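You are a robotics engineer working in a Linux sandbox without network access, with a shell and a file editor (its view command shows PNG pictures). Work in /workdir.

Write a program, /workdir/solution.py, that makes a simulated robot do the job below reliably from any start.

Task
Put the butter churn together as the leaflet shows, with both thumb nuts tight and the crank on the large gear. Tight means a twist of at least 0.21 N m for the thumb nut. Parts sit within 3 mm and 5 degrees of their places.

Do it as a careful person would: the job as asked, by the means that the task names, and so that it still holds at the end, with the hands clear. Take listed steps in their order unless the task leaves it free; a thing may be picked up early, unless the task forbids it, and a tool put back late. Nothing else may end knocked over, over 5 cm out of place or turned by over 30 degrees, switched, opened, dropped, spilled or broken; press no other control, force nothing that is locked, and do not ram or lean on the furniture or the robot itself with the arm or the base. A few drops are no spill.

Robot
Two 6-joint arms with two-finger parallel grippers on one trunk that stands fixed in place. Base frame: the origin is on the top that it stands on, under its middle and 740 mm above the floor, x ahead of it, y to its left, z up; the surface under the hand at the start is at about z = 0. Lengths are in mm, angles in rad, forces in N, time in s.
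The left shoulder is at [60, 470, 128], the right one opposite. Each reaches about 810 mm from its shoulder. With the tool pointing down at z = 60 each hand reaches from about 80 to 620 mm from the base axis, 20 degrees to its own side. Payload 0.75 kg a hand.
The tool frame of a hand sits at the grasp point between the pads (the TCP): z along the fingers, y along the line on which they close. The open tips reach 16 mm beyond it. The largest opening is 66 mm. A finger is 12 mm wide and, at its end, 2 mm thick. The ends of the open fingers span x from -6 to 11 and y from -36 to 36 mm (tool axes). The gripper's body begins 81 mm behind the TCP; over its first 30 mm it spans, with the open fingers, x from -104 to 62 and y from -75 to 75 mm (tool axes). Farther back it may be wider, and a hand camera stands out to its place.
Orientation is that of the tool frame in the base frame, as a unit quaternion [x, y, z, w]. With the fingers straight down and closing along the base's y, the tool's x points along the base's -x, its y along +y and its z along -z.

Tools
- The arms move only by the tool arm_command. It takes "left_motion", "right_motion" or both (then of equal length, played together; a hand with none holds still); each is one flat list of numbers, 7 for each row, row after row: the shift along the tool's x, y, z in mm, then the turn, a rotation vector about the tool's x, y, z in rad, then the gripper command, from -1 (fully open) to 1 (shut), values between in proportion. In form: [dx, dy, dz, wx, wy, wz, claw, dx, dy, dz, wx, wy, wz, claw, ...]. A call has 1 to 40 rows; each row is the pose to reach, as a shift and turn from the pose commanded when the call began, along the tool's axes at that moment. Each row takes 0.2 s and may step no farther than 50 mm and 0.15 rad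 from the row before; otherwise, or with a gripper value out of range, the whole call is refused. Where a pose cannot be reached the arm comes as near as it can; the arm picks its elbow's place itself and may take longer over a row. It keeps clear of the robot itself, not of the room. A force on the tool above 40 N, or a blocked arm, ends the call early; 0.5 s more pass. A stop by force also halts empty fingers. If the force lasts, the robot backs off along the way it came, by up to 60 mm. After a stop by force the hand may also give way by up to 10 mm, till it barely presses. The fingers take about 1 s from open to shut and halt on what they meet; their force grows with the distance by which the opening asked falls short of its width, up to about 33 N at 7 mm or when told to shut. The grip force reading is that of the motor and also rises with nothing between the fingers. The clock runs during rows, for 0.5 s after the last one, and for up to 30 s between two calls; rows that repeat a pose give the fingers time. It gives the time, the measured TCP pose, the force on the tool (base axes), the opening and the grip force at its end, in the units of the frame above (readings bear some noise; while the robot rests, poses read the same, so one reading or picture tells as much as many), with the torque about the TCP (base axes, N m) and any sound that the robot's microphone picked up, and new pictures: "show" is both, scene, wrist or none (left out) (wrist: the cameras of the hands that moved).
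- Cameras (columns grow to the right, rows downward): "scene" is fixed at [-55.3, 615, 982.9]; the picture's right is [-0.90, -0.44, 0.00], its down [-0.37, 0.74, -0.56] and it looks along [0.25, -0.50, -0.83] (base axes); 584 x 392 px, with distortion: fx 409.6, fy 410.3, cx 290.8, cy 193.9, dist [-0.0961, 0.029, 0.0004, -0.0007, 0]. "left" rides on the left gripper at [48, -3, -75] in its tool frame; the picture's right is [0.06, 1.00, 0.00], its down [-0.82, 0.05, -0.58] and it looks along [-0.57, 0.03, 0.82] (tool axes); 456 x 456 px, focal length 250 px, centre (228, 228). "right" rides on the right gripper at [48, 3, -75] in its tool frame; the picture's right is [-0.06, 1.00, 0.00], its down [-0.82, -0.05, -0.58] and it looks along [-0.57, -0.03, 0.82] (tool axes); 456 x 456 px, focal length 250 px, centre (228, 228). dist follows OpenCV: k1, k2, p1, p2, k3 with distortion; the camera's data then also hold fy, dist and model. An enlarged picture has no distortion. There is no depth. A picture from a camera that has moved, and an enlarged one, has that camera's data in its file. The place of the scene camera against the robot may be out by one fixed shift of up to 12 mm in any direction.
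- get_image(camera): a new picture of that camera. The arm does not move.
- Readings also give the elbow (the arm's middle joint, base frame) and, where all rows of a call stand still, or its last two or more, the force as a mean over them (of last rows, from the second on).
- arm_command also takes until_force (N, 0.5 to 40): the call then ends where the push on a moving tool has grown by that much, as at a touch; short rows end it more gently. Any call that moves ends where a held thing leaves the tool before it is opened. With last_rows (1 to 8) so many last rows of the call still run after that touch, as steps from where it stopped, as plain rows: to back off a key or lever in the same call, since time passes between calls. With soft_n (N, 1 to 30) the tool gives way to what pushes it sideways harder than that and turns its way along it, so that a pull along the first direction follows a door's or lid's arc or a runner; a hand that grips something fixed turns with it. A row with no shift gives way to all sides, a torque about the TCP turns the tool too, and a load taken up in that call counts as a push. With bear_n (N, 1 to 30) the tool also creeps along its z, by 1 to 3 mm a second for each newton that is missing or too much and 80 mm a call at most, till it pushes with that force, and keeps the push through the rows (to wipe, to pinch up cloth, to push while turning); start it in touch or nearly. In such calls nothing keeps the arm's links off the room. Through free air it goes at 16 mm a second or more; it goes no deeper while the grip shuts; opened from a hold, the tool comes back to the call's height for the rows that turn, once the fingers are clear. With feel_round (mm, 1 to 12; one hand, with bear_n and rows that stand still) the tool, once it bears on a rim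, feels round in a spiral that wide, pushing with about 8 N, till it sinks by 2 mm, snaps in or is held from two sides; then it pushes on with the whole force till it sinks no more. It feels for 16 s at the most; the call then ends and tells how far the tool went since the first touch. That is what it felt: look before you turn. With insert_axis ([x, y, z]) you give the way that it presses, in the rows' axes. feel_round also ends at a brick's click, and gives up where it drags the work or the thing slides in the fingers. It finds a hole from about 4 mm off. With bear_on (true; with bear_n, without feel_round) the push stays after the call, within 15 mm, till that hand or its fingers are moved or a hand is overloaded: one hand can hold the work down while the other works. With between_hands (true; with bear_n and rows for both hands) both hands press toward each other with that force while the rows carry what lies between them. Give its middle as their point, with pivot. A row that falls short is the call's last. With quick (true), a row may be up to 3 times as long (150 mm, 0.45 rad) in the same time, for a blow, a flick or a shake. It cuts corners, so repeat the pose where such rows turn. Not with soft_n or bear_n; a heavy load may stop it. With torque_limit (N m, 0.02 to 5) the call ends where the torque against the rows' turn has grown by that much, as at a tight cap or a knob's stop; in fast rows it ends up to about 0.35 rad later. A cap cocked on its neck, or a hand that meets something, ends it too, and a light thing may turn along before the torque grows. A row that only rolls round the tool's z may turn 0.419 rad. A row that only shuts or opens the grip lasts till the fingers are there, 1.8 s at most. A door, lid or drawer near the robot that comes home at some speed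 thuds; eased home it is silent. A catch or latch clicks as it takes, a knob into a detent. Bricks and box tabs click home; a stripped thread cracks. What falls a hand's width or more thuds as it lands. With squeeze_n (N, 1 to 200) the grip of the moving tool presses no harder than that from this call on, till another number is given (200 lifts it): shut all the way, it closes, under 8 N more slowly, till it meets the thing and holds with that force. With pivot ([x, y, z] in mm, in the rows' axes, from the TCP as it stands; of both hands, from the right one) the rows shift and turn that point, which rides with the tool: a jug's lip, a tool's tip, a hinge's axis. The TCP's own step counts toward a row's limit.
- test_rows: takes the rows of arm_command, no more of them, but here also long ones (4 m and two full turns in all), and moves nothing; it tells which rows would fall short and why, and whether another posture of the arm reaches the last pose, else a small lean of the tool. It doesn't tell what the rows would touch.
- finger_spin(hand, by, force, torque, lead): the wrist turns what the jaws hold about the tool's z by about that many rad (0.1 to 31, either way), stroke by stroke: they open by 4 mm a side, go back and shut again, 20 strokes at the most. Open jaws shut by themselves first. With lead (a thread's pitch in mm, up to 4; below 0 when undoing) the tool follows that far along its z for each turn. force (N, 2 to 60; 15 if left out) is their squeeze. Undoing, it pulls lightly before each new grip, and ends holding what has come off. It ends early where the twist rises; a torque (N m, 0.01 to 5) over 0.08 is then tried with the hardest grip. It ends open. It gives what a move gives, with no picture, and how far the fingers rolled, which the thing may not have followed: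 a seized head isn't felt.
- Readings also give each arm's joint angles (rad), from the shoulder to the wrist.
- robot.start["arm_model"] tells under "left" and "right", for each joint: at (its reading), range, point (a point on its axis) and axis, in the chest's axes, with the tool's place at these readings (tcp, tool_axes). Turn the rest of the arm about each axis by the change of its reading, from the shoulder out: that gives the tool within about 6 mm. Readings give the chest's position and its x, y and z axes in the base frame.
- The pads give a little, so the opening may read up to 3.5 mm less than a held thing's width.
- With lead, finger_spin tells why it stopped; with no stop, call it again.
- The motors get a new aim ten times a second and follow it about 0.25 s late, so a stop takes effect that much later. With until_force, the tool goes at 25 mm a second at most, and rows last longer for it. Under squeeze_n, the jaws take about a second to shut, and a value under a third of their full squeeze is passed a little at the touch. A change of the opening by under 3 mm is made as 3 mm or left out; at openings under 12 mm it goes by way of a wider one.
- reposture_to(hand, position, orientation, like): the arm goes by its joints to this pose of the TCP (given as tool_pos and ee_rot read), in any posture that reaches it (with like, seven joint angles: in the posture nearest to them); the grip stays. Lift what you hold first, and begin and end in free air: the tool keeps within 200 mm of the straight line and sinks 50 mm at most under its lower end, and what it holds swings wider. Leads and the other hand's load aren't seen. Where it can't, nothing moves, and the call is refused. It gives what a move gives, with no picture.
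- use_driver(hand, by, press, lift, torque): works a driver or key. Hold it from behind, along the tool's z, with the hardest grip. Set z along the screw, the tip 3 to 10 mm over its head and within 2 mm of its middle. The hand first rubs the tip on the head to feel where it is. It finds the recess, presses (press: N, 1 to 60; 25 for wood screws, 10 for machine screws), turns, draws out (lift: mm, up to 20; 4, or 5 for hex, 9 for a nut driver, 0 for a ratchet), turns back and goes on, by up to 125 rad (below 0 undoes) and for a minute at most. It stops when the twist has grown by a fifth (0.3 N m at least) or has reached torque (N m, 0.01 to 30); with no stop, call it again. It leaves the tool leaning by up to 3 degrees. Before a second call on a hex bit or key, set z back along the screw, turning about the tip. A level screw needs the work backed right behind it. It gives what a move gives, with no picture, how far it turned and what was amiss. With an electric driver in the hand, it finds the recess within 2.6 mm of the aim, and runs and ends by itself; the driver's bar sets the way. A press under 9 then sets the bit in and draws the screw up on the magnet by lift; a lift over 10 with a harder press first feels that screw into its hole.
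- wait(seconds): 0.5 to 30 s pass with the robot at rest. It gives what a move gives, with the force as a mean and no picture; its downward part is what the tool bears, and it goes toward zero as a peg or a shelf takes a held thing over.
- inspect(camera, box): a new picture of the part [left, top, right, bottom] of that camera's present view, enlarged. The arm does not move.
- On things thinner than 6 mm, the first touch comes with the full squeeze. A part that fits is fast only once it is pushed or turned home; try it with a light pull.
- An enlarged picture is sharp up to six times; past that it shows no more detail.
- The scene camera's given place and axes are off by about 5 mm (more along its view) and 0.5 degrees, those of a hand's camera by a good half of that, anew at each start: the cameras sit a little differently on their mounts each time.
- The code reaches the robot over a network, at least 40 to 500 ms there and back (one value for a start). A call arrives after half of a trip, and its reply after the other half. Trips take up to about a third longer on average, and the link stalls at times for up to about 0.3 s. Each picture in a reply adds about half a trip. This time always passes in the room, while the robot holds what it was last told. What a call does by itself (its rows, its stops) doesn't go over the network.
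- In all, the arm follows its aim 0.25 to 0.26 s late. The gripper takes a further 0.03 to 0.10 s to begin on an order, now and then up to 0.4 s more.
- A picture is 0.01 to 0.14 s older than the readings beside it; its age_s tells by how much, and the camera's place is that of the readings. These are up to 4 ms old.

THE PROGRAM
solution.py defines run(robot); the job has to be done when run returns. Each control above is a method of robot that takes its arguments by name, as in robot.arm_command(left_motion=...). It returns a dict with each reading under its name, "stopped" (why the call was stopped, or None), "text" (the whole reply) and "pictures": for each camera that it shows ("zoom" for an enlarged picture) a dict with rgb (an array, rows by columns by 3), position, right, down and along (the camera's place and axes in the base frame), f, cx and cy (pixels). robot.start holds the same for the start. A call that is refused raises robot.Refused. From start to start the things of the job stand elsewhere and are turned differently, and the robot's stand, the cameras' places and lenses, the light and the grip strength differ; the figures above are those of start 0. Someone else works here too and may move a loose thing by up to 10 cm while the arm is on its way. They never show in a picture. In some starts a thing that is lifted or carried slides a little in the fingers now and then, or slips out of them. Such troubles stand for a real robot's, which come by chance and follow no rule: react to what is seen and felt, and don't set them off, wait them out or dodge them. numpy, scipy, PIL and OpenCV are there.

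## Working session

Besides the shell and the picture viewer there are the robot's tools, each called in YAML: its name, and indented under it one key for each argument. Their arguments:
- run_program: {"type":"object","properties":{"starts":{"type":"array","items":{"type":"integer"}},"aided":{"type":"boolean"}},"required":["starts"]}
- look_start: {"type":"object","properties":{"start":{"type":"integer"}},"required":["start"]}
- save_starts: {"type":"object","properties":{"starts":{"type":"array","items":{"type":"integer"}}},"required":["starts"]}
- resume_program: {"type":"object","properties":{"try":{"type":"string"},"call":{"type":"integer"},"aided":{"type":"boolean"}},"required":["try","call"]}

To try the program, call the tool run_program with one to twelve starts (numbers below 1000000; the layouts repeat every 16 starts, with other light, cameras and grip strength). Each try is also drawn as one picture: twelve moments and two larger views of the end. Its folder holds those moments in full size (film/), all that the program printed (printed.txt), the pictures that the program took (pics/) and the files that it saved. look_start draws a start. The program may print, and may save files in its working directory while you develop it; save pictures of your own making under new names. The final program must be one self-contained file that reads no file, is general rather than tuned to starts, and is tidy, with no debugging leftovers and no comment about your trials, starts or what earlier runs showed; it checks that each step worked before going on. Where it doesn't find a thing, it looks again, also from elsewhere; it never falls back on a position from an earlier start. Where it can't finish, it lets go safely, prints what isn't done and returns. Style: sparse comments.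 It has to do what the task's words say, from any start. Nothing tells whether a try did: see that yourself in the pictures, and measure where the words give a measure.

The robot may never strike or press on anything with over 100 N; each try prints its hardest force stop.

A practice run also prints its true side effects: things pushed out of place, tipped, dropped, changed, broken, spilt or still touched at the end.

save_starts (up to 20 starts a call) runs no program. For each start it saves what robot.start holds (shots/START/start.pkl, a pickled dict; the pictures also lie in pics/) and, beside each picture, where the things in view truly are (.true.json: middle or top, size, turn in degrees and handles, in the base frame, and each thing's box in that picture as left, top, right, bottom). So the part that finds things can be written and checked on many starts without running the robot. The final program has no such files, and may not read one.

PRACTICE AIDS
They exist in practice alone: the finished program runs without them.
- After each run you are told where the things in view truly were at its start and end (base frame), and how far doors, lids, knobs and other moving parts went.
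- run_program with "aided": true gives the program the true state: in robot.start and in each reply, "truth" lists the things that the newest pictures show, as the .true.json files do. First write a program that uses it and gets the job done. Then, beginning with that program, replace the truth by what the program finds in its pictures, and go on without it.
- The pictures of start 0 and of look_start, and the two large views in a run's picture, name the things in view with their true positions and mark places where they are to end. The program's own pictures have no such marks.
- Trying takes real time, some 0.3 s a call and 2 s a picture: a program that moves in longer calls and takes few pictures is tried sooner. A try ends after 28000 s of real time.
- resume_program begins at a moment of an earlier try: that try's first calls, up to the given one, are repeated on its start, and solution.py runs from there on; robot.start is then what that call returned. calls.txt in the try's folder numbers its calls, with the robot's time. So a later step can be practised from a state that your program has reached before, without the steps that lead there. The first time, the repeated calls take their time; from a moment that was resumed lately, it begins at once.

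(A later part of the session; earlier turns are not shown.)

```bash
cd /workdir && ls -la . src dev && wc -l src/*.py && cat mk.sh show.sh && cat src/a_geometry.py
```

```text
.:
total 116
drwxr-xr-x  9 agent agent  4096 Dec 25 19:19 .
drwxr-xr-x 22 root  root   4096 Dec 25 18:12 ..
drwxr-xr-x  2 agent agent  4096 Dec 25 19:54 dev
-rwxr-xr-x  1 agent agent   170 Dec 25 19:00 mk.sh
drwxr-xr-x  2 agent agent  4096 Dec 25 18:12 pics
drwxr-xr-x 35 agent agent  4096 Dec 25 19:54 runs
drwxr-xr-x 38 agent agent  4096 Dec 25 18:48 shots
-rwxr-xr-x  1 agent agent   211 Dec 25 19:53 show.sh
-rw-r--r--  1 agent agent 66708 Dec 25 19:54 solution.py
drwxr-xr-x  2 agent agent  4096 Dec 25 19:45 src
drwxr-xr-x  3 agent agent  4096 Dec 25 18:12 start0
drwxr-xr-x  2 agent agent  4096 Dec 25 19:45 tmp

dev:
total 156
drwxr-xr-x 2 agent agent  4096 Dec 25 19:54 .
drwxr-xr-x 9 agent agent  4096 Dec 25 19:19 ..
-rw-r--r-- 1 agent agent 60446 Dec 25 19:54 core.py
-rw-r--r-- 1 agent agent  1641 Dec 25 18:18 e1.py
-rw-r--r-- 1 agent agent  1954 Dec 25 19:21 e10.py
-rw-r--r-- 1 agent agent  1939 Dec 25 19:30 e11.py
-rw-r--r-- 1 agent agent   959 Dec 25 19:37 e12.py
-rw-r--r-- 1 agent agent   736 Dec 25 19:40 e13.py
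-rw-r--r-- 1 agent agent   248 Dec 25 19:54 e14.py
-rw-r--r-- 1 agent agent  1440 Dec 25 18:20 e2.py
-rw-r--r-- 1 agent agent  2293 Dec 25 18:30 e3.py
-rw-r--r-- 1 agent agent  1903 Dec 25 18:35 e4.py
-rw-r--r-- 1 agent agent   895 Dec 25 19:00 e5.py
-rw-r--r-- 1 agent agent  1397 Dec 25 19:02 e6.py
-rw-r--r-- 1 agent agent  1690 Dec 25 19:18 e7.py
-rw-r--r-- 1 agent agent   824 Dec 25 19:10 e8.py
-rw-r--r-- 1 agent agent   886 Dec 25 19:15 e9.py
-rw-r--r-- 1 agent agent  1992 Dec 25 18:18 exp0.py
-rw-r--r-- 1 agent agent  6014 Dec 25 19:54 hooks.py
-rw-r--r-- 1 agent agent   463 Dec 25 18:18 log.py
-rw-r--r-- 1 agent agent 12243 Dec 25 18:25 off.py
-rw-r--r-- 1 agent agent   966 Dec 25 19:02 survey0.py

src:
total 84
drwxr-xr-x 2 agent agent  4096 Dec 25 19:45 .
drwxr-xr-x 9 agent agent  4096 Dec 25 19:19 ..
-rw-r--r-- 1 agent agent 12108 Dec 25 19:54 a_geometry.py
-rw-r--r-- 1 agent agent  7695 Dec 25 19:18 b_belief.py
-rw-r--r-- 1 agent agent  9737 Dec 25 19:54 c_vision.py
-rw-r--r-- 1 agent agent  5953 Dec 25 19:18 d_arm.py
-rw-r--r-- 1 agent agent  4854 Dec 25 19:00 e_room.py
-rw-r--r-- 1 agent agent  4649 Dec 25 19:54 f_bench.py
-rw-r--r-- 1 agent agent  9178 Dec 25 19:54 g_search.py
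-rw-r--r-- 1 agent agent  6272 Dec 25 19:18 h_handling.py
  315 src/a_geometry.py
  187 src/b_belief.py
  191 src/c_vision.py
  120 src/d_arm.py
   97 src/e_room.py
  102 src/f_bench.py
  164 src/g_search.py
  140 src/h_handling.py
 1316 total
#!/bin/bash
cd /workdir; cat src/[a-y]_*.py > dev/core.py; cat dev/core.py dev/hooks.py "$@" > solution.py; python3 -c "import ast;ast.parse(open('solution.py').read())"
#!/bin/bash
# show.sh [run] : filtered log
d=${1:-$(ls -d /workdir/runs/* | tail -1)}; [ -d "$d" ] || d=/workdir/runs/$d; f=$d/log.txt; [ -f $f ] || f=$d/printed.txt; grep -v "see . tray" $f | cut -c1-${W:-200}
"""Assemble the butter churn: jar, dasher, lid, thumb nuts, small gear, large gear, crank.

Lengths are in mm and angles in rad. Poses are 4x4 matrices; twists are (shift, turn).
"""
import cv2
import numpy as np
from scipy.spatial import ConvexHull
from scipy.spatial.transform import Rotation

PI = np.pi
DEG = PI / 180
norm = np.linalg.norm
RNG = np.random.default_rng(0)


class Trouble(Exception):
    """A step did not work out."""


# ---------------------------------------------------------------- geometry

def turn(vector):
    return cv2.Rodrigues(np.array(vector, float))[0]


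def turn_of(R):
    return Rotation.from_matrix(R).as_rotvec()


def rot_y(a):
    c, s = np.cos(a), np.sin(a)
    return np.array([[c, 0, s], [0, 1, 0], [-s, 0, c]])


def rot_z(a):
    c, s = np.cos(a), np.sin(a)
    return np.array([[c, -s, 0], [s, c, 0], [0, 0, 1]])


def pose(p=(0, 0, 0), R=None):
    T = np.eye(4)
    T[:3, 3] = p
    if R is not None:
        T[:3, :3] = R
    return T


def flat(x, y, z, yaw=0.0):
    return pose((x, y, z), rot_z(yaw))


def inv(T):
    return pose(-T[:3, :3].T @ T[:3, 3], T[:3, :3].T)


def apply(T, points):
    return np.asarray(points, float) @ T[:3, :3].T + T[:3, 3]


def raised(T, dz):
    return pose((0, 0, dz)) @ T


def step(twist):
    return pose(twist[:3], turn(twist[3:]))


def step_of(T):
    return np.r_[T[:3, 3], turn_of(T[:3, :3])]


def adjoint(T):
    R = T[:3, :3]
    return np.block([[R, np.cross(T[:3, 3], R.T).T], [np.zeros((3, 3)), R]])


def yaw_of(T):
    return np.arctan2(T[1, 0] - T[0, 1], T[0, 0] + T[1, 1])


def tilt_of(T):
    return np.arccos(np.clip(T[2, 2], -1, 1))


def wrap(a, period=2 * PI):
    return (a + period / 2) % period - period / 2


def pointing(yaw, lean=0.0):
    """Fingers down with the camera looking toward yaw; lean swings the tips that way."""
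    return rot_z(yaw) @ rot_y(PI - lean)


def spread(shift, height, tilt, yaw):
    """Standard deviations of a pose, the angles given in degrees."""
    return np.array([shift, shift, height, tilt * DEG, tilt * DEG, yaw * DEG])


# ---------------------------------------------------------------- shapes

def line(a, b):
    """Rows of (point, tangent), about one for each mm."""
    a, b = np.array(a, float), np.array(b, float)
    n = max(1, round(norm(b - a)))
    t = (np.arange(n)[:, None] + 0.5) / n
    return np.hstack([a + t * (b - a), np.tile((b - a) / norm(b - a), (n, 1))])


def arc(x, y, z, r, start=0.0, end=2 * PI):
    n = round(r * (end - start))
    a = start + (end - start) * (np.arange(n) + 0.5) / n
    return np.c_[x + r * np.cos(a), y + r * np.sin(a), z + 0 * a, -np.sin(a), np.cos(a), 0 * a]


def outline(corners, z):
    return np.vstack([line((*corners[i - 1], z), (*corners[i], z)) for i in range(len(corners))])


def uprights(corners, low, high):
    return np.vstack([line((*c, low), (*c, high)) for c in corners])


def rect(hx, hy, x=0.0):
    return [(x - hx, -hy), (x + hx, -hy), (x + hx, hy), (x - hx, hy)]


def polygon(r, n=16, x=0.0, y=0.0):
    return [(x + r * np.cos(a), y + r * np.sin(a)) for a in np.arange(n) * 2 * PI / n]


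def prism(corners, low, high):
    return np.array([(*c, z) for c in corners for z in (low, high)], float)


def rod(r, low, high, x=0.0, y=0.0):
    return prism(polygon(r, 16, x, y), low, high)


def planes(vertices):
    return np.unique(ConvexHull(vertices).equations.round(5), axis=0)


def blocked(points, eye, solids, margin):
    """Which points are hidden from eye by convex solids, each grown by margin."""
    hidden = np.zeros(len(points), bool)
    for solid in solids:
        near = points @ solid[:, :3].T + solid[:, 3] - margin
        rate = solid[:, :3] @ eye + solid[:, 3] - margin - near
        t = -near / np.where(abs(rate) < 1e-9, 1e-9, rate)
        hidden |= np.where(rate < 0, t, 0).max(1).clip(0) < np.where(rate >= 0, t, 1).min(1).clip(None, 1)
    return hidden


class Shape:
    """Sharp edges, upright round rods (r, low, high, x, y), convex solids and spots by colour."""

    def __init__(self, edges, rods=(), solids=(), spots=None, period=2 * PI, contrast=6.0, bulk=None,
                 lookalikes=1, error=0.15):
        self.edges, self.rods = np.vstack(edges), rods
        self.period, self.contrast, self.error = period, contrast, error
        self.twins = np.arange(lookalikes) * period / lookalikes
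        self.spots = {colour: np.array(points, float) for colour, points in (spots or {}).items()}
        self.solids = [planes(s) for s in solids]
        self.bulk = bulk or list(solids)
        walls = [uprights(polygon(r, max(6, int(r / 2)), x, y), low, high)[::11, :3] for r, low, high, x, y in rods]
        self.points = np.vstack([self.edges[::4, :3], *self.bulk, *walls])
        self.height = self.points[:, 2].max()
        self.radius = norm(self.points[:, :2], axis=1).max()
        self.girth = abs(self.points[:, 1]).max()

    def contours(self, eye):
        found = [self.edges]
        for r, low, high, x, y in self.rods:
            away = np.hypot(eye[0] - x, eye[1] - y)
            if away > 1.2 * r:
                angles = np.arctan2(eye[1] - y, eye[0] - x) + np.arccos(r / away) * np.array([1, -1])
                found.append(uprights([(x + r * np.cos(a), y + r * np.sin(a)) for a in angles], low, high))
        return np.vstack(found)


POST_X, SHOULDER_Z, STUD_Z = 85.1, 135.5, 164.0
BASE_Z, RECESS_Z, JAR_FLOOR, JAR_TOP = 23.0, 16.0, 6.0, 120.0
SPIGOT, LID_TOP, PIN_Y, PIN_TOP = 5.0, 17.0, 40.5, 35.0
TRAY_FLOOR, TRAY_HALF = 4.0, 124.8
DASHER_TOP, HUB_TOP, CRANK_HOLE = 145.0, 22.0, -25.5
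SMALL_TEETH, LARGE_TEETH = 10, 22


def disc_spots(r, z, n=8):
    return [(*c, z) for c in polygon(r, n)]


def teeth(count, root, tip, top):
    """Edges and solids of a gear's teeth; one tooth lies along y."""
    flank = np.array([(root, -1.45), (tip - 2.6, -1.35), (tip, -0.4), (tip, 0.4), (tip - 2.6, 1.35), (root, 1.45)])
    edges, solids = [], []
    for a in PI / 2 + np.arange(count) * 2 * PI / count:
        c = flank @ rot_z(a)[:2, :2].T
        edges += [line((*c[i], top), (*c[i + 1], top)) for i in (0, 1, 3, 4)]
        edges.append(uprights(c[2:4], 1, top - 1))
        solids.append(prism(c, 0, top))
    return edges, solids


def stand_shape():
    base, sides = rect(110, 68), (-POST_X, POST_X)
    return Shape(
        [outline(base, BASE_Z), outline(base, 0)[::2], uprights(base, 0, BASE_Z), arc(0, 0, BASE_Z, 53.4)]
        + [arc(x, 0, SHOULDER_Z, 7.5) for x in sides],
        [r for x in sides for r in ((7.5, BASE_Z + 12, SHOULDER_Z, x, 0), (4, SHOULDER_Z + 2, STUD_Z - 2, x, 0))],
        [prism(base, 0, BASE_Z)] + [s for x in sides for s in (rod(7.5, 0, SHOULDER_Z, x), rod(4, 0, STUD_Z, x))],
        {"brown": [(x, y, BASE_Z) for x in (-100, -65, 65, 100) for y in (-58, -30, 30, 58)]}, PI)


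def tray_shape():
    h, c = TRAY_HALF, TRAY_HALF - 18
    edges = [line(*(np.array([(-c, h, 9.5), (c, h, 9.5)]) @ rot_z(k * PI / 2))) for k in range(4)]
    spots = [(x, y, TRAY_FLOOR) for x in np.linspace(-110, 110, 6) for y in np.linspace(-110, 110, 6)]
    rim = [outline(rect(r, r), 11)[::3, :3] for r in (h - 1, h - 4)]
    return Shape(edges, spots={"tray": spots}, period=PI / 2, bulk=rim, error=4.0)


def jar_shape():
    return Shape([arc(0, 0, JAR_TOP, 52), arc(0, 0, JAR_TOP, 48), arc(0, 0, JAR_FLOOR, 48)],
                 [(52, 5, JAR_TOP - 2, 0, 0)], spots={"any": disc_spots(40, JAR_TOP)}, period=0, contrast=2.5,
                 bulk=[rod(52.5, 0, JAR_TOP)], error=0.4)


def dasher_shape():
    end, blades = rect(3.75, 3.75), (rect(43.5, 2.4), rect(2.4, 43.5))
    edges = [outline(end, DASHER_TOP), uprights(end, 126, DASHER_TOP - 1), arc(0, 0, 124.5, 5.9)]
    for k in range(4):
        for y in (-2.4, 2.4):
            ends = np.array([(9, y, 58.6), (37, y, 58.6), (43.3, y, 8), (43.3, y, 52)]) @ rot_z(k * PI / 2)
            edges += [line(*ends[:2]), line(*ends[2:])[::2]]
    return Shape(edges, [(5.9, 64, 123, 0, 0)],
                 [prism(end, 0, DASHER_TOP), rod(5.9, 0, 124.5)] + [prism(b, 0, 58.6) for b in blades],
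                 {"wood": disc_spots(18, 58.6, 4) + disc_spots(32, 58.6, 4) + disc_spots(5.95, 80, 6)}, PI / 2)


def lid_shape():
    ears, joint = rect(102, 18), np.arcsin(18 / 56)
    edges = [arc(0, 0, LID_TOP, 6.4), arc(0, PIN_Y, PIN_TOP - 0.3, 3.7), uprights(ears, SPIGOT, LID_TOP)]
    for s in (-1, 1):
        edges.append(arc(s * POST_X, 0, LID_TOP, 5))
        for z, every in ((LID_TOP, 1), (SPIGOT, 2)):
            rim = [arc(0, 0, z, 56, s * PI / 2 - PI / 2 + joint, s * PI / 2 + PI / 2 - joint),
                   line((s * 102, -18, z), (s * 102, 18, z))]
            rim += [line((s * 54, y, z), (s * 102, y, z)) for y in (-18, 18)]
            edges += [e[::every] for e in rim]
    return Shape(edges, [(4, LID_TOP + 1, PIN_TOP - 2, 0, PIN_Y)],
                 [rod(56, SPIGOT, LID_TOP), prism(ears, SPIGOT, LID_TOP), rod(4, SPIGOT, PIN_TOP, 0, PIN_Y),
                  rod(46, 0, SPIGOT)],
                 {"wood": disc_spots(25, LID_TOP) + disc_spots(49, LID_TOP, 10)
                  + [(x, y, LID_TOP) for x in (-96, -70, 70, 96) for y in (-12, 12)]}, lookalikes=2)


def nut_shape():
    rim = polygon(14, 12)
    return Shape([outline(rim, 15), outline(rim, 3.5)[::2], arc(0, 0, 15, 4.2)], [(13.8, 4, 14, 0, 0)],
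                 [prism(rim, 3.5, 15), rod(7, 0, 3.5)], {"yellow": disc_spots(7, 15) + disc_spots(11.5, 15)}, PI / 6)


def small_gear_shape():
    edges, solids = teeth(SMALL_TEETH, 9.6, 15, 9.2)
    hole = outline(rect(4.45, 4.45), 19)
    return Shape(edges + [hole, hole, arc(0, 0, 18.5, 8.7)], [(8.8, 11, 18, 0, 0)],
                 solids + [rod(8.7, 0, 18.5), rod(9.4, 0, 9.2)], {"yellow": disc_spots(7.3, 19) + disc_spots(10, 9.3)}, PI,
                 bulk=[rod(15, 0, 9.2), rod(8.8, 0, 19)], lookalikes=SMALL_TEETH // 2)


def large_gear_shape():
    edges, solids = teeth(LARGE_TEETH, 25, 30, 9.2)
    end = rect(5.15, 5.15)
    square = [outline(end, 35.6), uprights(end, HUB_TOP + 1, 35)]
    return Shape(edges + 2 * square + [outline(end, HUB_TOP), arc(0, 0, HUB_TOP - 0.3, 9.4), arc(0, 0, 9.3, 9.5)],
                 [(9.5, 11, HUB_TOP - 1, 0, 0)],
                 solids + [rod(24.5, 0, 9.2), rod(9.4, 0, HUB_TOP - 0.3), prism(end, 0, 35.6)],
                 {"red": disc_spots(15, 9.3) + disc_spots(24, 9.3, 12)}, PI,
                 bulk=[rod(30, 0, 9.2), rod(9.5, 0, HUB_TOP), prism(end, 0, 36)], lookalikes=LARGE_TEETH // 2)


def crank_shape():
    bar = rect(36.5, 11)
    return Shape([outline(bar, 11), outline(bar, 0)[::2], uprights(bar, 0, 11),
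                  outline(rect(6.25, 6.25, CRANK_HOLE), 11), arc(25.6, 0, 42.3, 8.4)[::2]],
                 [(9, 13, 40, 25.6, 0)], [prism(bar, 0, 11), rod(8.3, 0, 42.3, 25.6), rod(9, 0, 40, 25.6)],
                 {"wood": [(x, y, 44) for x, y in polygon(4.5, 6, 25.6)],
                  "dark": [(x, y, 11) for x in (-34, -15, -5, 5) for y in (-7, 7)]})


SHAPES = {"stand": stand_shape(), "tray": tray_shape(), "jar": jar_shape(), "dasher": dasher_shape(),
          "lid": lid_shape(), "nut": nut_shape(), "small gear": small_gear_shape(),
          "large gear": large_gear_shape(), "crank": crank_shape()}

# One finger, with y measured outward from its pad.
FINGER = np.array([(x, y, 16) for x in (-2.4, 7.4) for y in (0, 1.6)]
                  + [(x, y, -62) for x in (-29, 24) for y in (7, 36)], float)
KNUCKLE = prism([(-30, 3.3), (36, 3.3), (36, 60), (-30, 60)], -81, -54)
FINGER_EDGES = [((6.2, -0.1, 16), (-1.3, -0.1, 16)), ((-2.45, 0.2, 13), (-16.23, 4.05, -25)),
                ((9.2, 2.7, 13), (12.73, 10.9, -5))]
PALM = [prism(rect(83, 75, -21), -190, -81), prism(rect(24, 26, 50), -105, -68)]


def both_fingers(points, opening):
    return [(np.array(points, float) + (0, opening / 2, 0)) * (1, s, 1) for s in (1, -1)]


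def finger_shape(opening):
    edges = [line(*ends) for edge in FINGER_EDGES for ends in both_fingers(edge, opening)]
    return Shape(edges)


def hand_solids(opening):
    return both_fingers(FINGER, opening) + both_fingers(KNUCKLE * (1, 0.72, 1), opening) + PALM
```

```bash
cd /workdir && cat src/b_belief.py src/c_vision.py
```

```text
# ---------------------------------------------------------------- what is known, and how well

class Belief:
    """One Kalman filter over the arms' errors, the camera mounts and the things' poses."""

    def __init__(self):
        self.cov = np.zeros((0, 0))
        self.members = []

    def add(self, member, size):
        n = len(self.cov)
        self.cov = np.pad(self.cov, (0, size))
        self.members.append(member)
        return slice(n, n + size)

    def reset(self, slot, sigma):
        self.cov[slot, :] = self.cov[:, slot] = 0
        self.cov[slot, slot] = np.diag(np.square(sigma))

    def loosen(self, slot, sigma):
        self.cov[slot, slot] += np.diag(np.square(sigma))

    def relative(self, eye, frame):
        """The pose of frame seen from eye, and how that changes with the state."""
        T = frame.world()
        return inv(eye.world()) @ T, adjoint(inv(T)) @ (frame.jacobian() - eye.jacobian())

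    def update(self, eye, frame, seen, information):
        total = np.zeros(len(self.cov))
        for _ in range(5):
            T, J = self.relative(eye, frame)
            gain = self.cov @ J.T @ np.linalg.solve(np.eye(6) + information @ J @ self.cov @ J.T, information)
            change = gain @ (step_of(inv(T) @ seen) + J @ total) - total
            total += change
            for member in self.members:
                member.shift(change[member.slot])
            if abs(change).max() < 0.01:
                break
        cov = self.cov - gain @ J @ self.cov
        self.cov = (cov + cov.T) / 2


class Frame:
    """A pose that rides on a parent frame, or stands in the base frame."""

    def __init__(self, belief, parent=None, local=np.eye(4), sigma=np.zeros(6)):
        self.belief, self.slot = belief, belief.add(self, 6)
        self.put(parent, local, sigma)

    def put(self, parent, local, sigma):
        self.parent, self.local = parent, local.copy()
        self.belief.reset(self.slot, sigma)

    def loosen(self, sigma):
        self.belief.loosen(self.slot, sigma)

    def shift(self, change):
        self.local = self.local @ step(change)

    def world(self):
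        return self.parent.world() @ self.local if self.parent else self.local

    def jacobian(self):
        J = self.parent.jacobian() if self.parent else np.zeros((6, len(self.belief.cov)))
        J[:, self.slot] += adjoint(self.world())
        return J


class Thing(Frame):
    def __init__(self, belief, kind):
        super().__init__(belief)
        self.kind, self.shape = kind, SHAPES[kind]
        self.known = self.fitted = False

    def points(self):
        return apply(self.world(), self.shape.points)


class Linkage:
    """An arm's kinematics. Joints are mirrored on the left, so that both arms read alike."""

    def __init__(self, start, side):
        model = start["arm_model"][side]
        self.signs = np.array([-1, 1, 1, -1, 1, -1]) if side == "left" else np.ones(6)
        shoulder, elbow, wrist = (np.array(model["point"][i], float) for i in (1, 3, 5))
        self.shoulder = shoulder + np.round(start["chest position"])
        self.upper, self.fore = norm(elbow - shoulder), norm(wrist - elbow)
        self.hand = norm(model["tcp"] - wrist)
        upper, fore = elbow - shoulder, wrist - elbow
        self.crook = model["at"][3] - np.arctan2(np.cross(upper, fore) @ model["axis"][3], upper @ fore)
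        self.limits = np.sort(self.joints(np.array(model["range"]).T).T, axis=1)

    def joints(self, readings):
        return np.asarray(readings, float)[..., [0, 1, 3, 4, 5, 6]] * self.signs

    def chain(self, q):
        """The tool's pose, and a point on each joint's axis with its direction."""
        waist = rot_z(q[0])
        fore = waist @ rot_y(q[1] + q[2])
        roll = fore @ rot_z(q[3])
        R = roll @ rot_y(q[4]) @ rot_z(q[5])
        elbow = self.shoulder + self.upper * (waist @ rot_y(q[1] + self.crook))[:, 2]
        wrist = elbow + self.fore * fore[:, 2]
        points = np.array([self.shoulder, self.shoulder, elbow, wrist, wrist, wrist])
        axes = np.array([waist[:, 2], waist[:, 1], waist[:, 1], fore[:, 2], roll[:, 1], R[:, 2]])
        return pose(wrist + self.hand * R[:, 2], R), points, axes

    def forward(self, q):
        return self.chain(q)[0]

    def stretch(self, T):
        """How much farther the wrist could go from the shoulder."""
        return self.upper + self.fore - norm(T[:3, 3] - self.hand * T[:3, 2] - self.shoulder)

    def inverse(self, T):
        w = T[:3, 3] - self.hand * T[:3, 2] - self.shoulder
        bend = np.arccos(np.clip((w @ w - self.upper ** 2 - self.fore ** 2) / (2 * self.upper * self.fore), -1, 1))
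        pitch = (np.arctan2(np.hypot(w[0], w[1]), w[2])
                 - np.arctan2(self.fore * np.sin(bend), self.upper + self.fore * np.cos(bend)))
        waist = np.arctan2(w[1], w[0])
        M = (rot_z(waist) @ rot_y(pitch + bend)).T @ T[:3, :3]
        return np.array([waist, pitch - self.crook, bend + self.crook, np.arctan2(M[1, 2], M[0, 2]),
                         np.arccos(np.clip(M[2, 2], -1, 1)), np.arctan2(M[2, 1], -M[2, 0])])

    def blend(self, T, readings):
        """The joints from a pose and from joint readings, both of which come rounded."""
        q = self.inverse(T)
        _, points, axes = self.chain(q)
        J = np.vstack([np.cross(axes, T[:3, 3] - points).T / 65, axes.T])
        return q + np.linalg.solve(J.T @ J + np.eye(6), (self.joints(readings) - q).clip(-0.01, 0.01))


class Tool:
    """The true tool frame: the readings, corrected by joint offsets, sag, a shift and passing slack."""

    SLACK = np.r_[[0.45] * 3, [0.1 * DEG] * 3]
    JITTER = np.r_[[0.08] * 3, [0.04 * DEG] * 3]

    def __init__(self, belief, linkage):
        self.belief, self.linkage, self.slot = belief, linkage, belief.add(self, 18)
        self.errors = np.zeros(18)
        self.q = None
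        belief.reset(self.slot, np.r_[np.array([1.5, 1.5, 2, 2.5, 2.5, 2.5, 0.3, 0.3, 0.3]) * DEG, 4, 4, 4, self.SLACK])

    def follow(self, q):
        if self.q is not None:
            slack, cov = slice(self.slot.stop - 6, self.slot.stop), self.belief.cov
            keep = np.exp(-norm(q - self.q) / 0.6)
            self.errors[12:] *= keep
            cov[slack, :] *= keep
            cov[:, slack] *= keep
            self.belief.loosen(slack, np.hypot(self.SLACK * np.sqrt(1 - keep ** 2), self.JITTER))
        self.q = q

    def shift(self, change):
        self.errors += change

    def offsets(self, q):
        """The matrix that takes the first nine errors to joint offsets at q."""
        _, points, axes = self.linkage.chain(q)
        lever = np.cross(points[5] + 100 * axes[5] - points, (0, 0, -1 / 400))
        return np.c_[np.eye(6), np.diag((lever * axes).sum(1))[:, [1, 2, 4]]]

    def bent(self, q):
        return q + self.offsets(q) @ self.errors[:9]

    def forward(self, q):
        """Where the tool truly stands when the joints read q."""
        return pose(self.errors[9:12]) @ self.linkage.forward(self.bent(q)) @ step(self.errors[12:])

    def inverse(self, T):
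        q = bent = self.linkage.inverse(pose(-self.errors[9:12]) @ T @ inv(step(self.errors[12:])))
        for _ in range(2):
            q = bent - self.offsets(q) @ self.errors[:9]
        return q

    def world(self):
        return self.forward(self.q)

    def jacobian(self):
        _, points, axes = self.linkage.chain(self.bent(self.q))
        twists = np.vstack([np.cross(points + self.errors[9:12], axes).T, axes.T])
        J = np.zeros((6, len(self.belief.cov)))
        J[:, self.slot] = np.c_[twists @ self.offsets(self.q), np.eye(6)[:, :3], adjoint(self.world())]
        return J


# ---------------------------------------------------------------- pictures

class View:
    """One picture from a hand's camera."""

    def __init__(self, picture):
        self.rgb = np.asarray(picture["rgb"])
        self.f, self.centre = picture["f"], np.array([picture["cx"], picture["cy"]]) - 0.5
        self.size = np.array(self.rgb.shape[1::-1])
        self.smooth = cv2.GaussianBlur(self.rgb.astype(np.float32), (0, 0), 0.8)
        self.slopes = {}

    def pixels(self, points):
        return self.centre + self.f * points[..., :2] / points[..., 2:3].clip(1)

    def rays(self, uv):
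        return np.c_[(uv - self.centre) / self.f, np.ones(len(uv))]

    def at(self, image, uv):
        index = np.rint(uv.clip(0, self.size - 1)).astype(int)
        return image[index[..., 1], index[..., 0]]

    def inside(self, uv, border=3):
        return ((uv > border) & (uv < self.size - 1 - border)).all(-1)

    def project(self, T, edges):
        """Pixels, edge normals and pixels per mm along the edge."""
        points = apply(T, edges[:, :3])
        uv = self.pixels(points)
        along = (self.pixels(points + 0.1 * edges[:, 3:] @ T[:3, :3].T) - uv) * 10
        length = norm(along, axis=1) + 1e-9
        return uv, np.c_[-along[:, 1], along[:, 0]] / length[:, None], length * (points[:, 2] > 20)

    def project_all(self, R, p, edges):
        """Pixels and edge normals for many poses at once."""
        points = edges[:, :3] @ R.transpose(0, 2, 1) + p[:, None]
        uv = self.pixels(points)
        along = self.pixels(points + edges[:, 3:] @ R.transpose(0, 2, 1)) - uv
        return uv, along[..., ::-1] * (-1, 1) / (norm(along, axis=2, keepdims=True) + 1e-9)

    def support(self, uv, normals, blur, contrast):
        """From 0 to 1: how well the picture shows an edge across each normal."""
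        if blur not in self.slopes:
            soft = cv2.GaussianBlur(self.rgb.astype(np.float32), (0, 0), blur)
            gx, gy = (cv2.Sobel(soft, -1, *d) * blur / 8 for d in ((1, 0), (0, 1)))
            self.slopes[blur] = np.dstack([(gx * gx).sum(2), 2 * (gx * gy).sum(2), (gy * gy).sum(2)])
        xx, xy, yy = np.moveaxis(self.at(self.slopes[blur], uv), -1, 0)
        c, s = normals[..., 0], normals[..., 1]
        across = (xx * c * c + xy * c * s + yy * s * s).clip(0)
        sharp = (np.sqrt(across) - 1.5 * np.sqrt((xx + yy - across).clip(0))).clip(0)
        return sharp / (sharp + contrast) * self.inside(uv, 1)

    def nearest_edges(self, uv, normals, reach, contrast):
        """The offset along each normal to the likeliest edge, and its weight."""
        k = np.arange(-reach - 1, reach + 1.1, 0.5)
        profile = 0
        for aside in (-1, 0, 1):
            grid = (uv + aside * normals[:, ::-1] * (1, -1))[:, None] + k[:, None] * normals[:, None]
            grid = grid.astype(np.float32)
            profile = profile + cv2.remap(self.smooth, grid[..., 0], grid[..., 1], cv2.INTER_CUBIC,
                                          borderMode=cv2.BORDER_REPLICATE) / 3
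        slope = norm(profile[:, 2:] - profile[:, :-2], axis=2)
        before, here, after, k = slope[:, :-2], slope[:, 1:-1], slope[:, 2:], k[2:-2]
        merit = ((here > before) & (here >= after) & (here > 0.55 * contrast)) * np.sqrt(here)
        merit = merit * np.exp(-0.5 * (k / (0.6 * reach)) ** 2)
        at = np.arange(len(uv)), merit.argmax(1)
        a, b, c = before[at], here[at], after[at]
        offset = k[at[1]] + 0.25 * (a - c) / np.minimum(a - 2 * b + c, -1e-6)
        return offset.clip(-reach, reach), (merit[at] > 0) * np.minimum(b / (1.6 * contrast), 1)

    def white(self):
        """The colour of the table."""
        pixels = self.smooth[::4, ::4].reshape(-1, 3)
        bright = pixels.max(1)
        pale = (np.ptp(pixels, axis=1) < 0.2 * bright) & (bright > np.percentile(bright, 45))
        return np.median(pixels[pale], axis=0) if pale.sum() > 50 else np.full(3, 150.0)

    def colours(self, white):
        hue, saturation, value = cv2.split(cv2.cvtColor(self.smooth / np.float32(white), cv2.COLOR_RGB2HSV))
        hue = wrap(hue, 360)
        return {
            "red": (abs(hue) < 12) & (saturation > 0.4) & (value > 0.25),
            "brown": (hue > 4) & (hue < 33) & (saturation > 0.17) & (saturation < 0.7) & (value > 0.2) & (value < 1.05),
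            "wood": (hue > 22) & (hue < 44) & (saturation > 0.3) & (saturation < 0.8) & (value > 0.4),
            "yellow": (hue > 32) & (hue < 68) & (saturation > np.where(hue > 44, 0.3, 0.6)) & (value > 0.25),
            "tray": ((abs(hue) > 150) & (saturation > 0.2)) | ((saturation < 0.16) & (value > 0.35) & (value < 0.85)),
            "dark": (saturation < 0.3) & (value < 0.6),
            "any": value > 0.3,
        }


class Match:
    """A shape fitted to the edges in one picture. Poses are in the camera's frame."""

    def __init__(self, view, shape, T, cov, screens):
        self.view, self.shape, self.screens = view, shape, screens
        self.T = self.guess = T
        self.cov = cov + np.diag(spread(0.05, 0.05, 0.02, 0.02) ** 2)
        self.information = np.zeros((6, 6))
        self.quality = self.crown = 0.0
        self.choose_edges()

    def unhidden(self, points):
        free = ~blocked(points, inv(self.T)[:3, 3], self.shape.solids, -0.15)
        for T, solids, margin in self.screens:
            if free.any():
                free[free] = ~blocked(apply(inv(T) @ self.T, points[free]), inv(T)[:3, 3], solids, margin)
        return free

    def choose_edges(self):
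        edges = self.shape.contours(inv(self.T)[:3, 3])
        uv, _, length = self.view.project(self.T, edges)
        length = length * self.view.inside(uv)
        spacing = max(2.5, length.sum() / 700)
        edges = edges[np.arange(len(edges)) * 0.618034 % 1 < length / spacing]
        self.edges = edges[self.unhidden(edges[:, :3])]

    def shown(self):
        """The share of the shape's near side that the picture shows."""
        eye = inv(self.T)[:3, 3]
        points = self.shape.contours(eye)[::5, :3]
        points = points[~blocked(points, eye, self.shape.solids, -0.15)]
        return (self.view.inside(self.view.pixels(apply(self.T, points))) & self.unhidden(points)).mean()

    def rates(self, normals):
        """How far each edge moves along its normal, in pixels, with a twist of the shape."""
        p = apply(self.T, self.edges[:, :3])
        g = np.c_[normals, -(normals * p[:, :2]).sum(1) / p[:, 2]] * self.view.f / p[:, 2:] @ self.T[:3, :3]
        return np.c_[g, np.cross(self.edges[:, :3], g)]

    def doubt(self):
        J = self.rates(self.view.project(self.T, self.edges)[1])
        return np.sqrt(np.percentile(((J @ self.cov) * J).sum(1), 85))

    def search(self, tries=1200):
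        """Try random poses within the doubt, from coarse to fine."""
        doubt, root = self.doubt(), np.linalg.cholesky(self.cov)
        edges = self.edges[::max(1, len(self.edges) // 110)]
        best, scale = np.zeros(6), 1.3
        while scale * doubt > 0.7:
            blur = 2 ** np.clip(round(np.log2(scale * doubt / 5)), 0, 3)
            draws = best + scale * RNG.standard_normal((tries, 6)) * (np.arange(tries) > 0)[:, None]
            twists = draws @ root.T
            R = self.guess[:3, :3] @ Rotation.from_rotvec(twists[:, 3:]).as_matrix()
            uv, normals = self.view.project_all(R, apply(self.guess, twists[:, :3]), edges)
            score = self.view.support(uv, normals, 1.1 * blur, self.shape.contrast).mean(1)
            k = (score - 0.002 * (draws ** 2).sum(1)).argmax()
            best, scale, tries = draws[k], scale * 0.42, max(tries // 2, 150)
            self.T = self.guess @ step(twists[k])

    def refine(self):
        grain = max(1.0, 0.3 * self.view.f / norm(self.T[:3, 3]))
        for i, reach in enumerate(np.array([4, 3, 2.5, 2, 2]) * grain):
            if i in (0, 2):
                self.choose_edges()
            if len(self.edges) < 12:
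                return
            uv, normals, _ = self.view.project(self.T, self.edges)
            offset, strength = self.view.nearest_edges(uv, normals, reach, self.shape.contrast)
            J, moved = self.rates(normals), np.zeros(6)
            for _ in range(3):
                weight = strength / (1 + ((offset - J @ moved) / (0.35 * reach)) ** 2) ** 2 / (0.8 * grain) ** 2
                H = J.T @ (weight[:, None] * J)
                so_far = step_of(inv(self.guess) @ self.T)
                pull = J.T @ (weight * offset)
                moved = np.linalg.solve(np.eye(6) + self.cov @ H, self.cov @ pull - so_far)
            self.T = self.T @ step(moved)
        hit = (strength > 0) & (abs(offset - J @ moved) < 0.9 * grain)
        self.quality = hit.mean()
        upper = self.edges[:, 2] > self.shape.height / 2
        self.crown = self.view.support(uv, normals, 1.1, self.shape.contrast) @ upper / (upper.sum() + 1)
        self.seen = self.T @ step(np.linalg.solve(H + np.diag(spread(2, 2, 4, 4) ** -2), pull - H @ moved))
        self.weigh(H / (weight.sum() + 1e-9))

    def weigh(self, H):
        """Edges err together: they count as a dozen readings, and tell the distance poorly."""
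        points = apply(self.T, self.edges[:, :3])
        middle = points.mean(0)
        size = norm(middle) / self.view.f
        error = self.shape.error + 0.2 * size
        H = H * 12 * self.quality ** 2 * (size / error) ** 2
        sight = np.r_[middle @ self.T[:3, :3], 0, 0, 0] * 0.6 * error / norm(points.std(0))
        self.information = np.linalg.solve(np.eye(6) + H @ np.outer(sight, sight), H)

    def run(self, tries=1200):
        if len(self.edges) >= 12:
            self.search(tries)
            self.refine()
        return self
```

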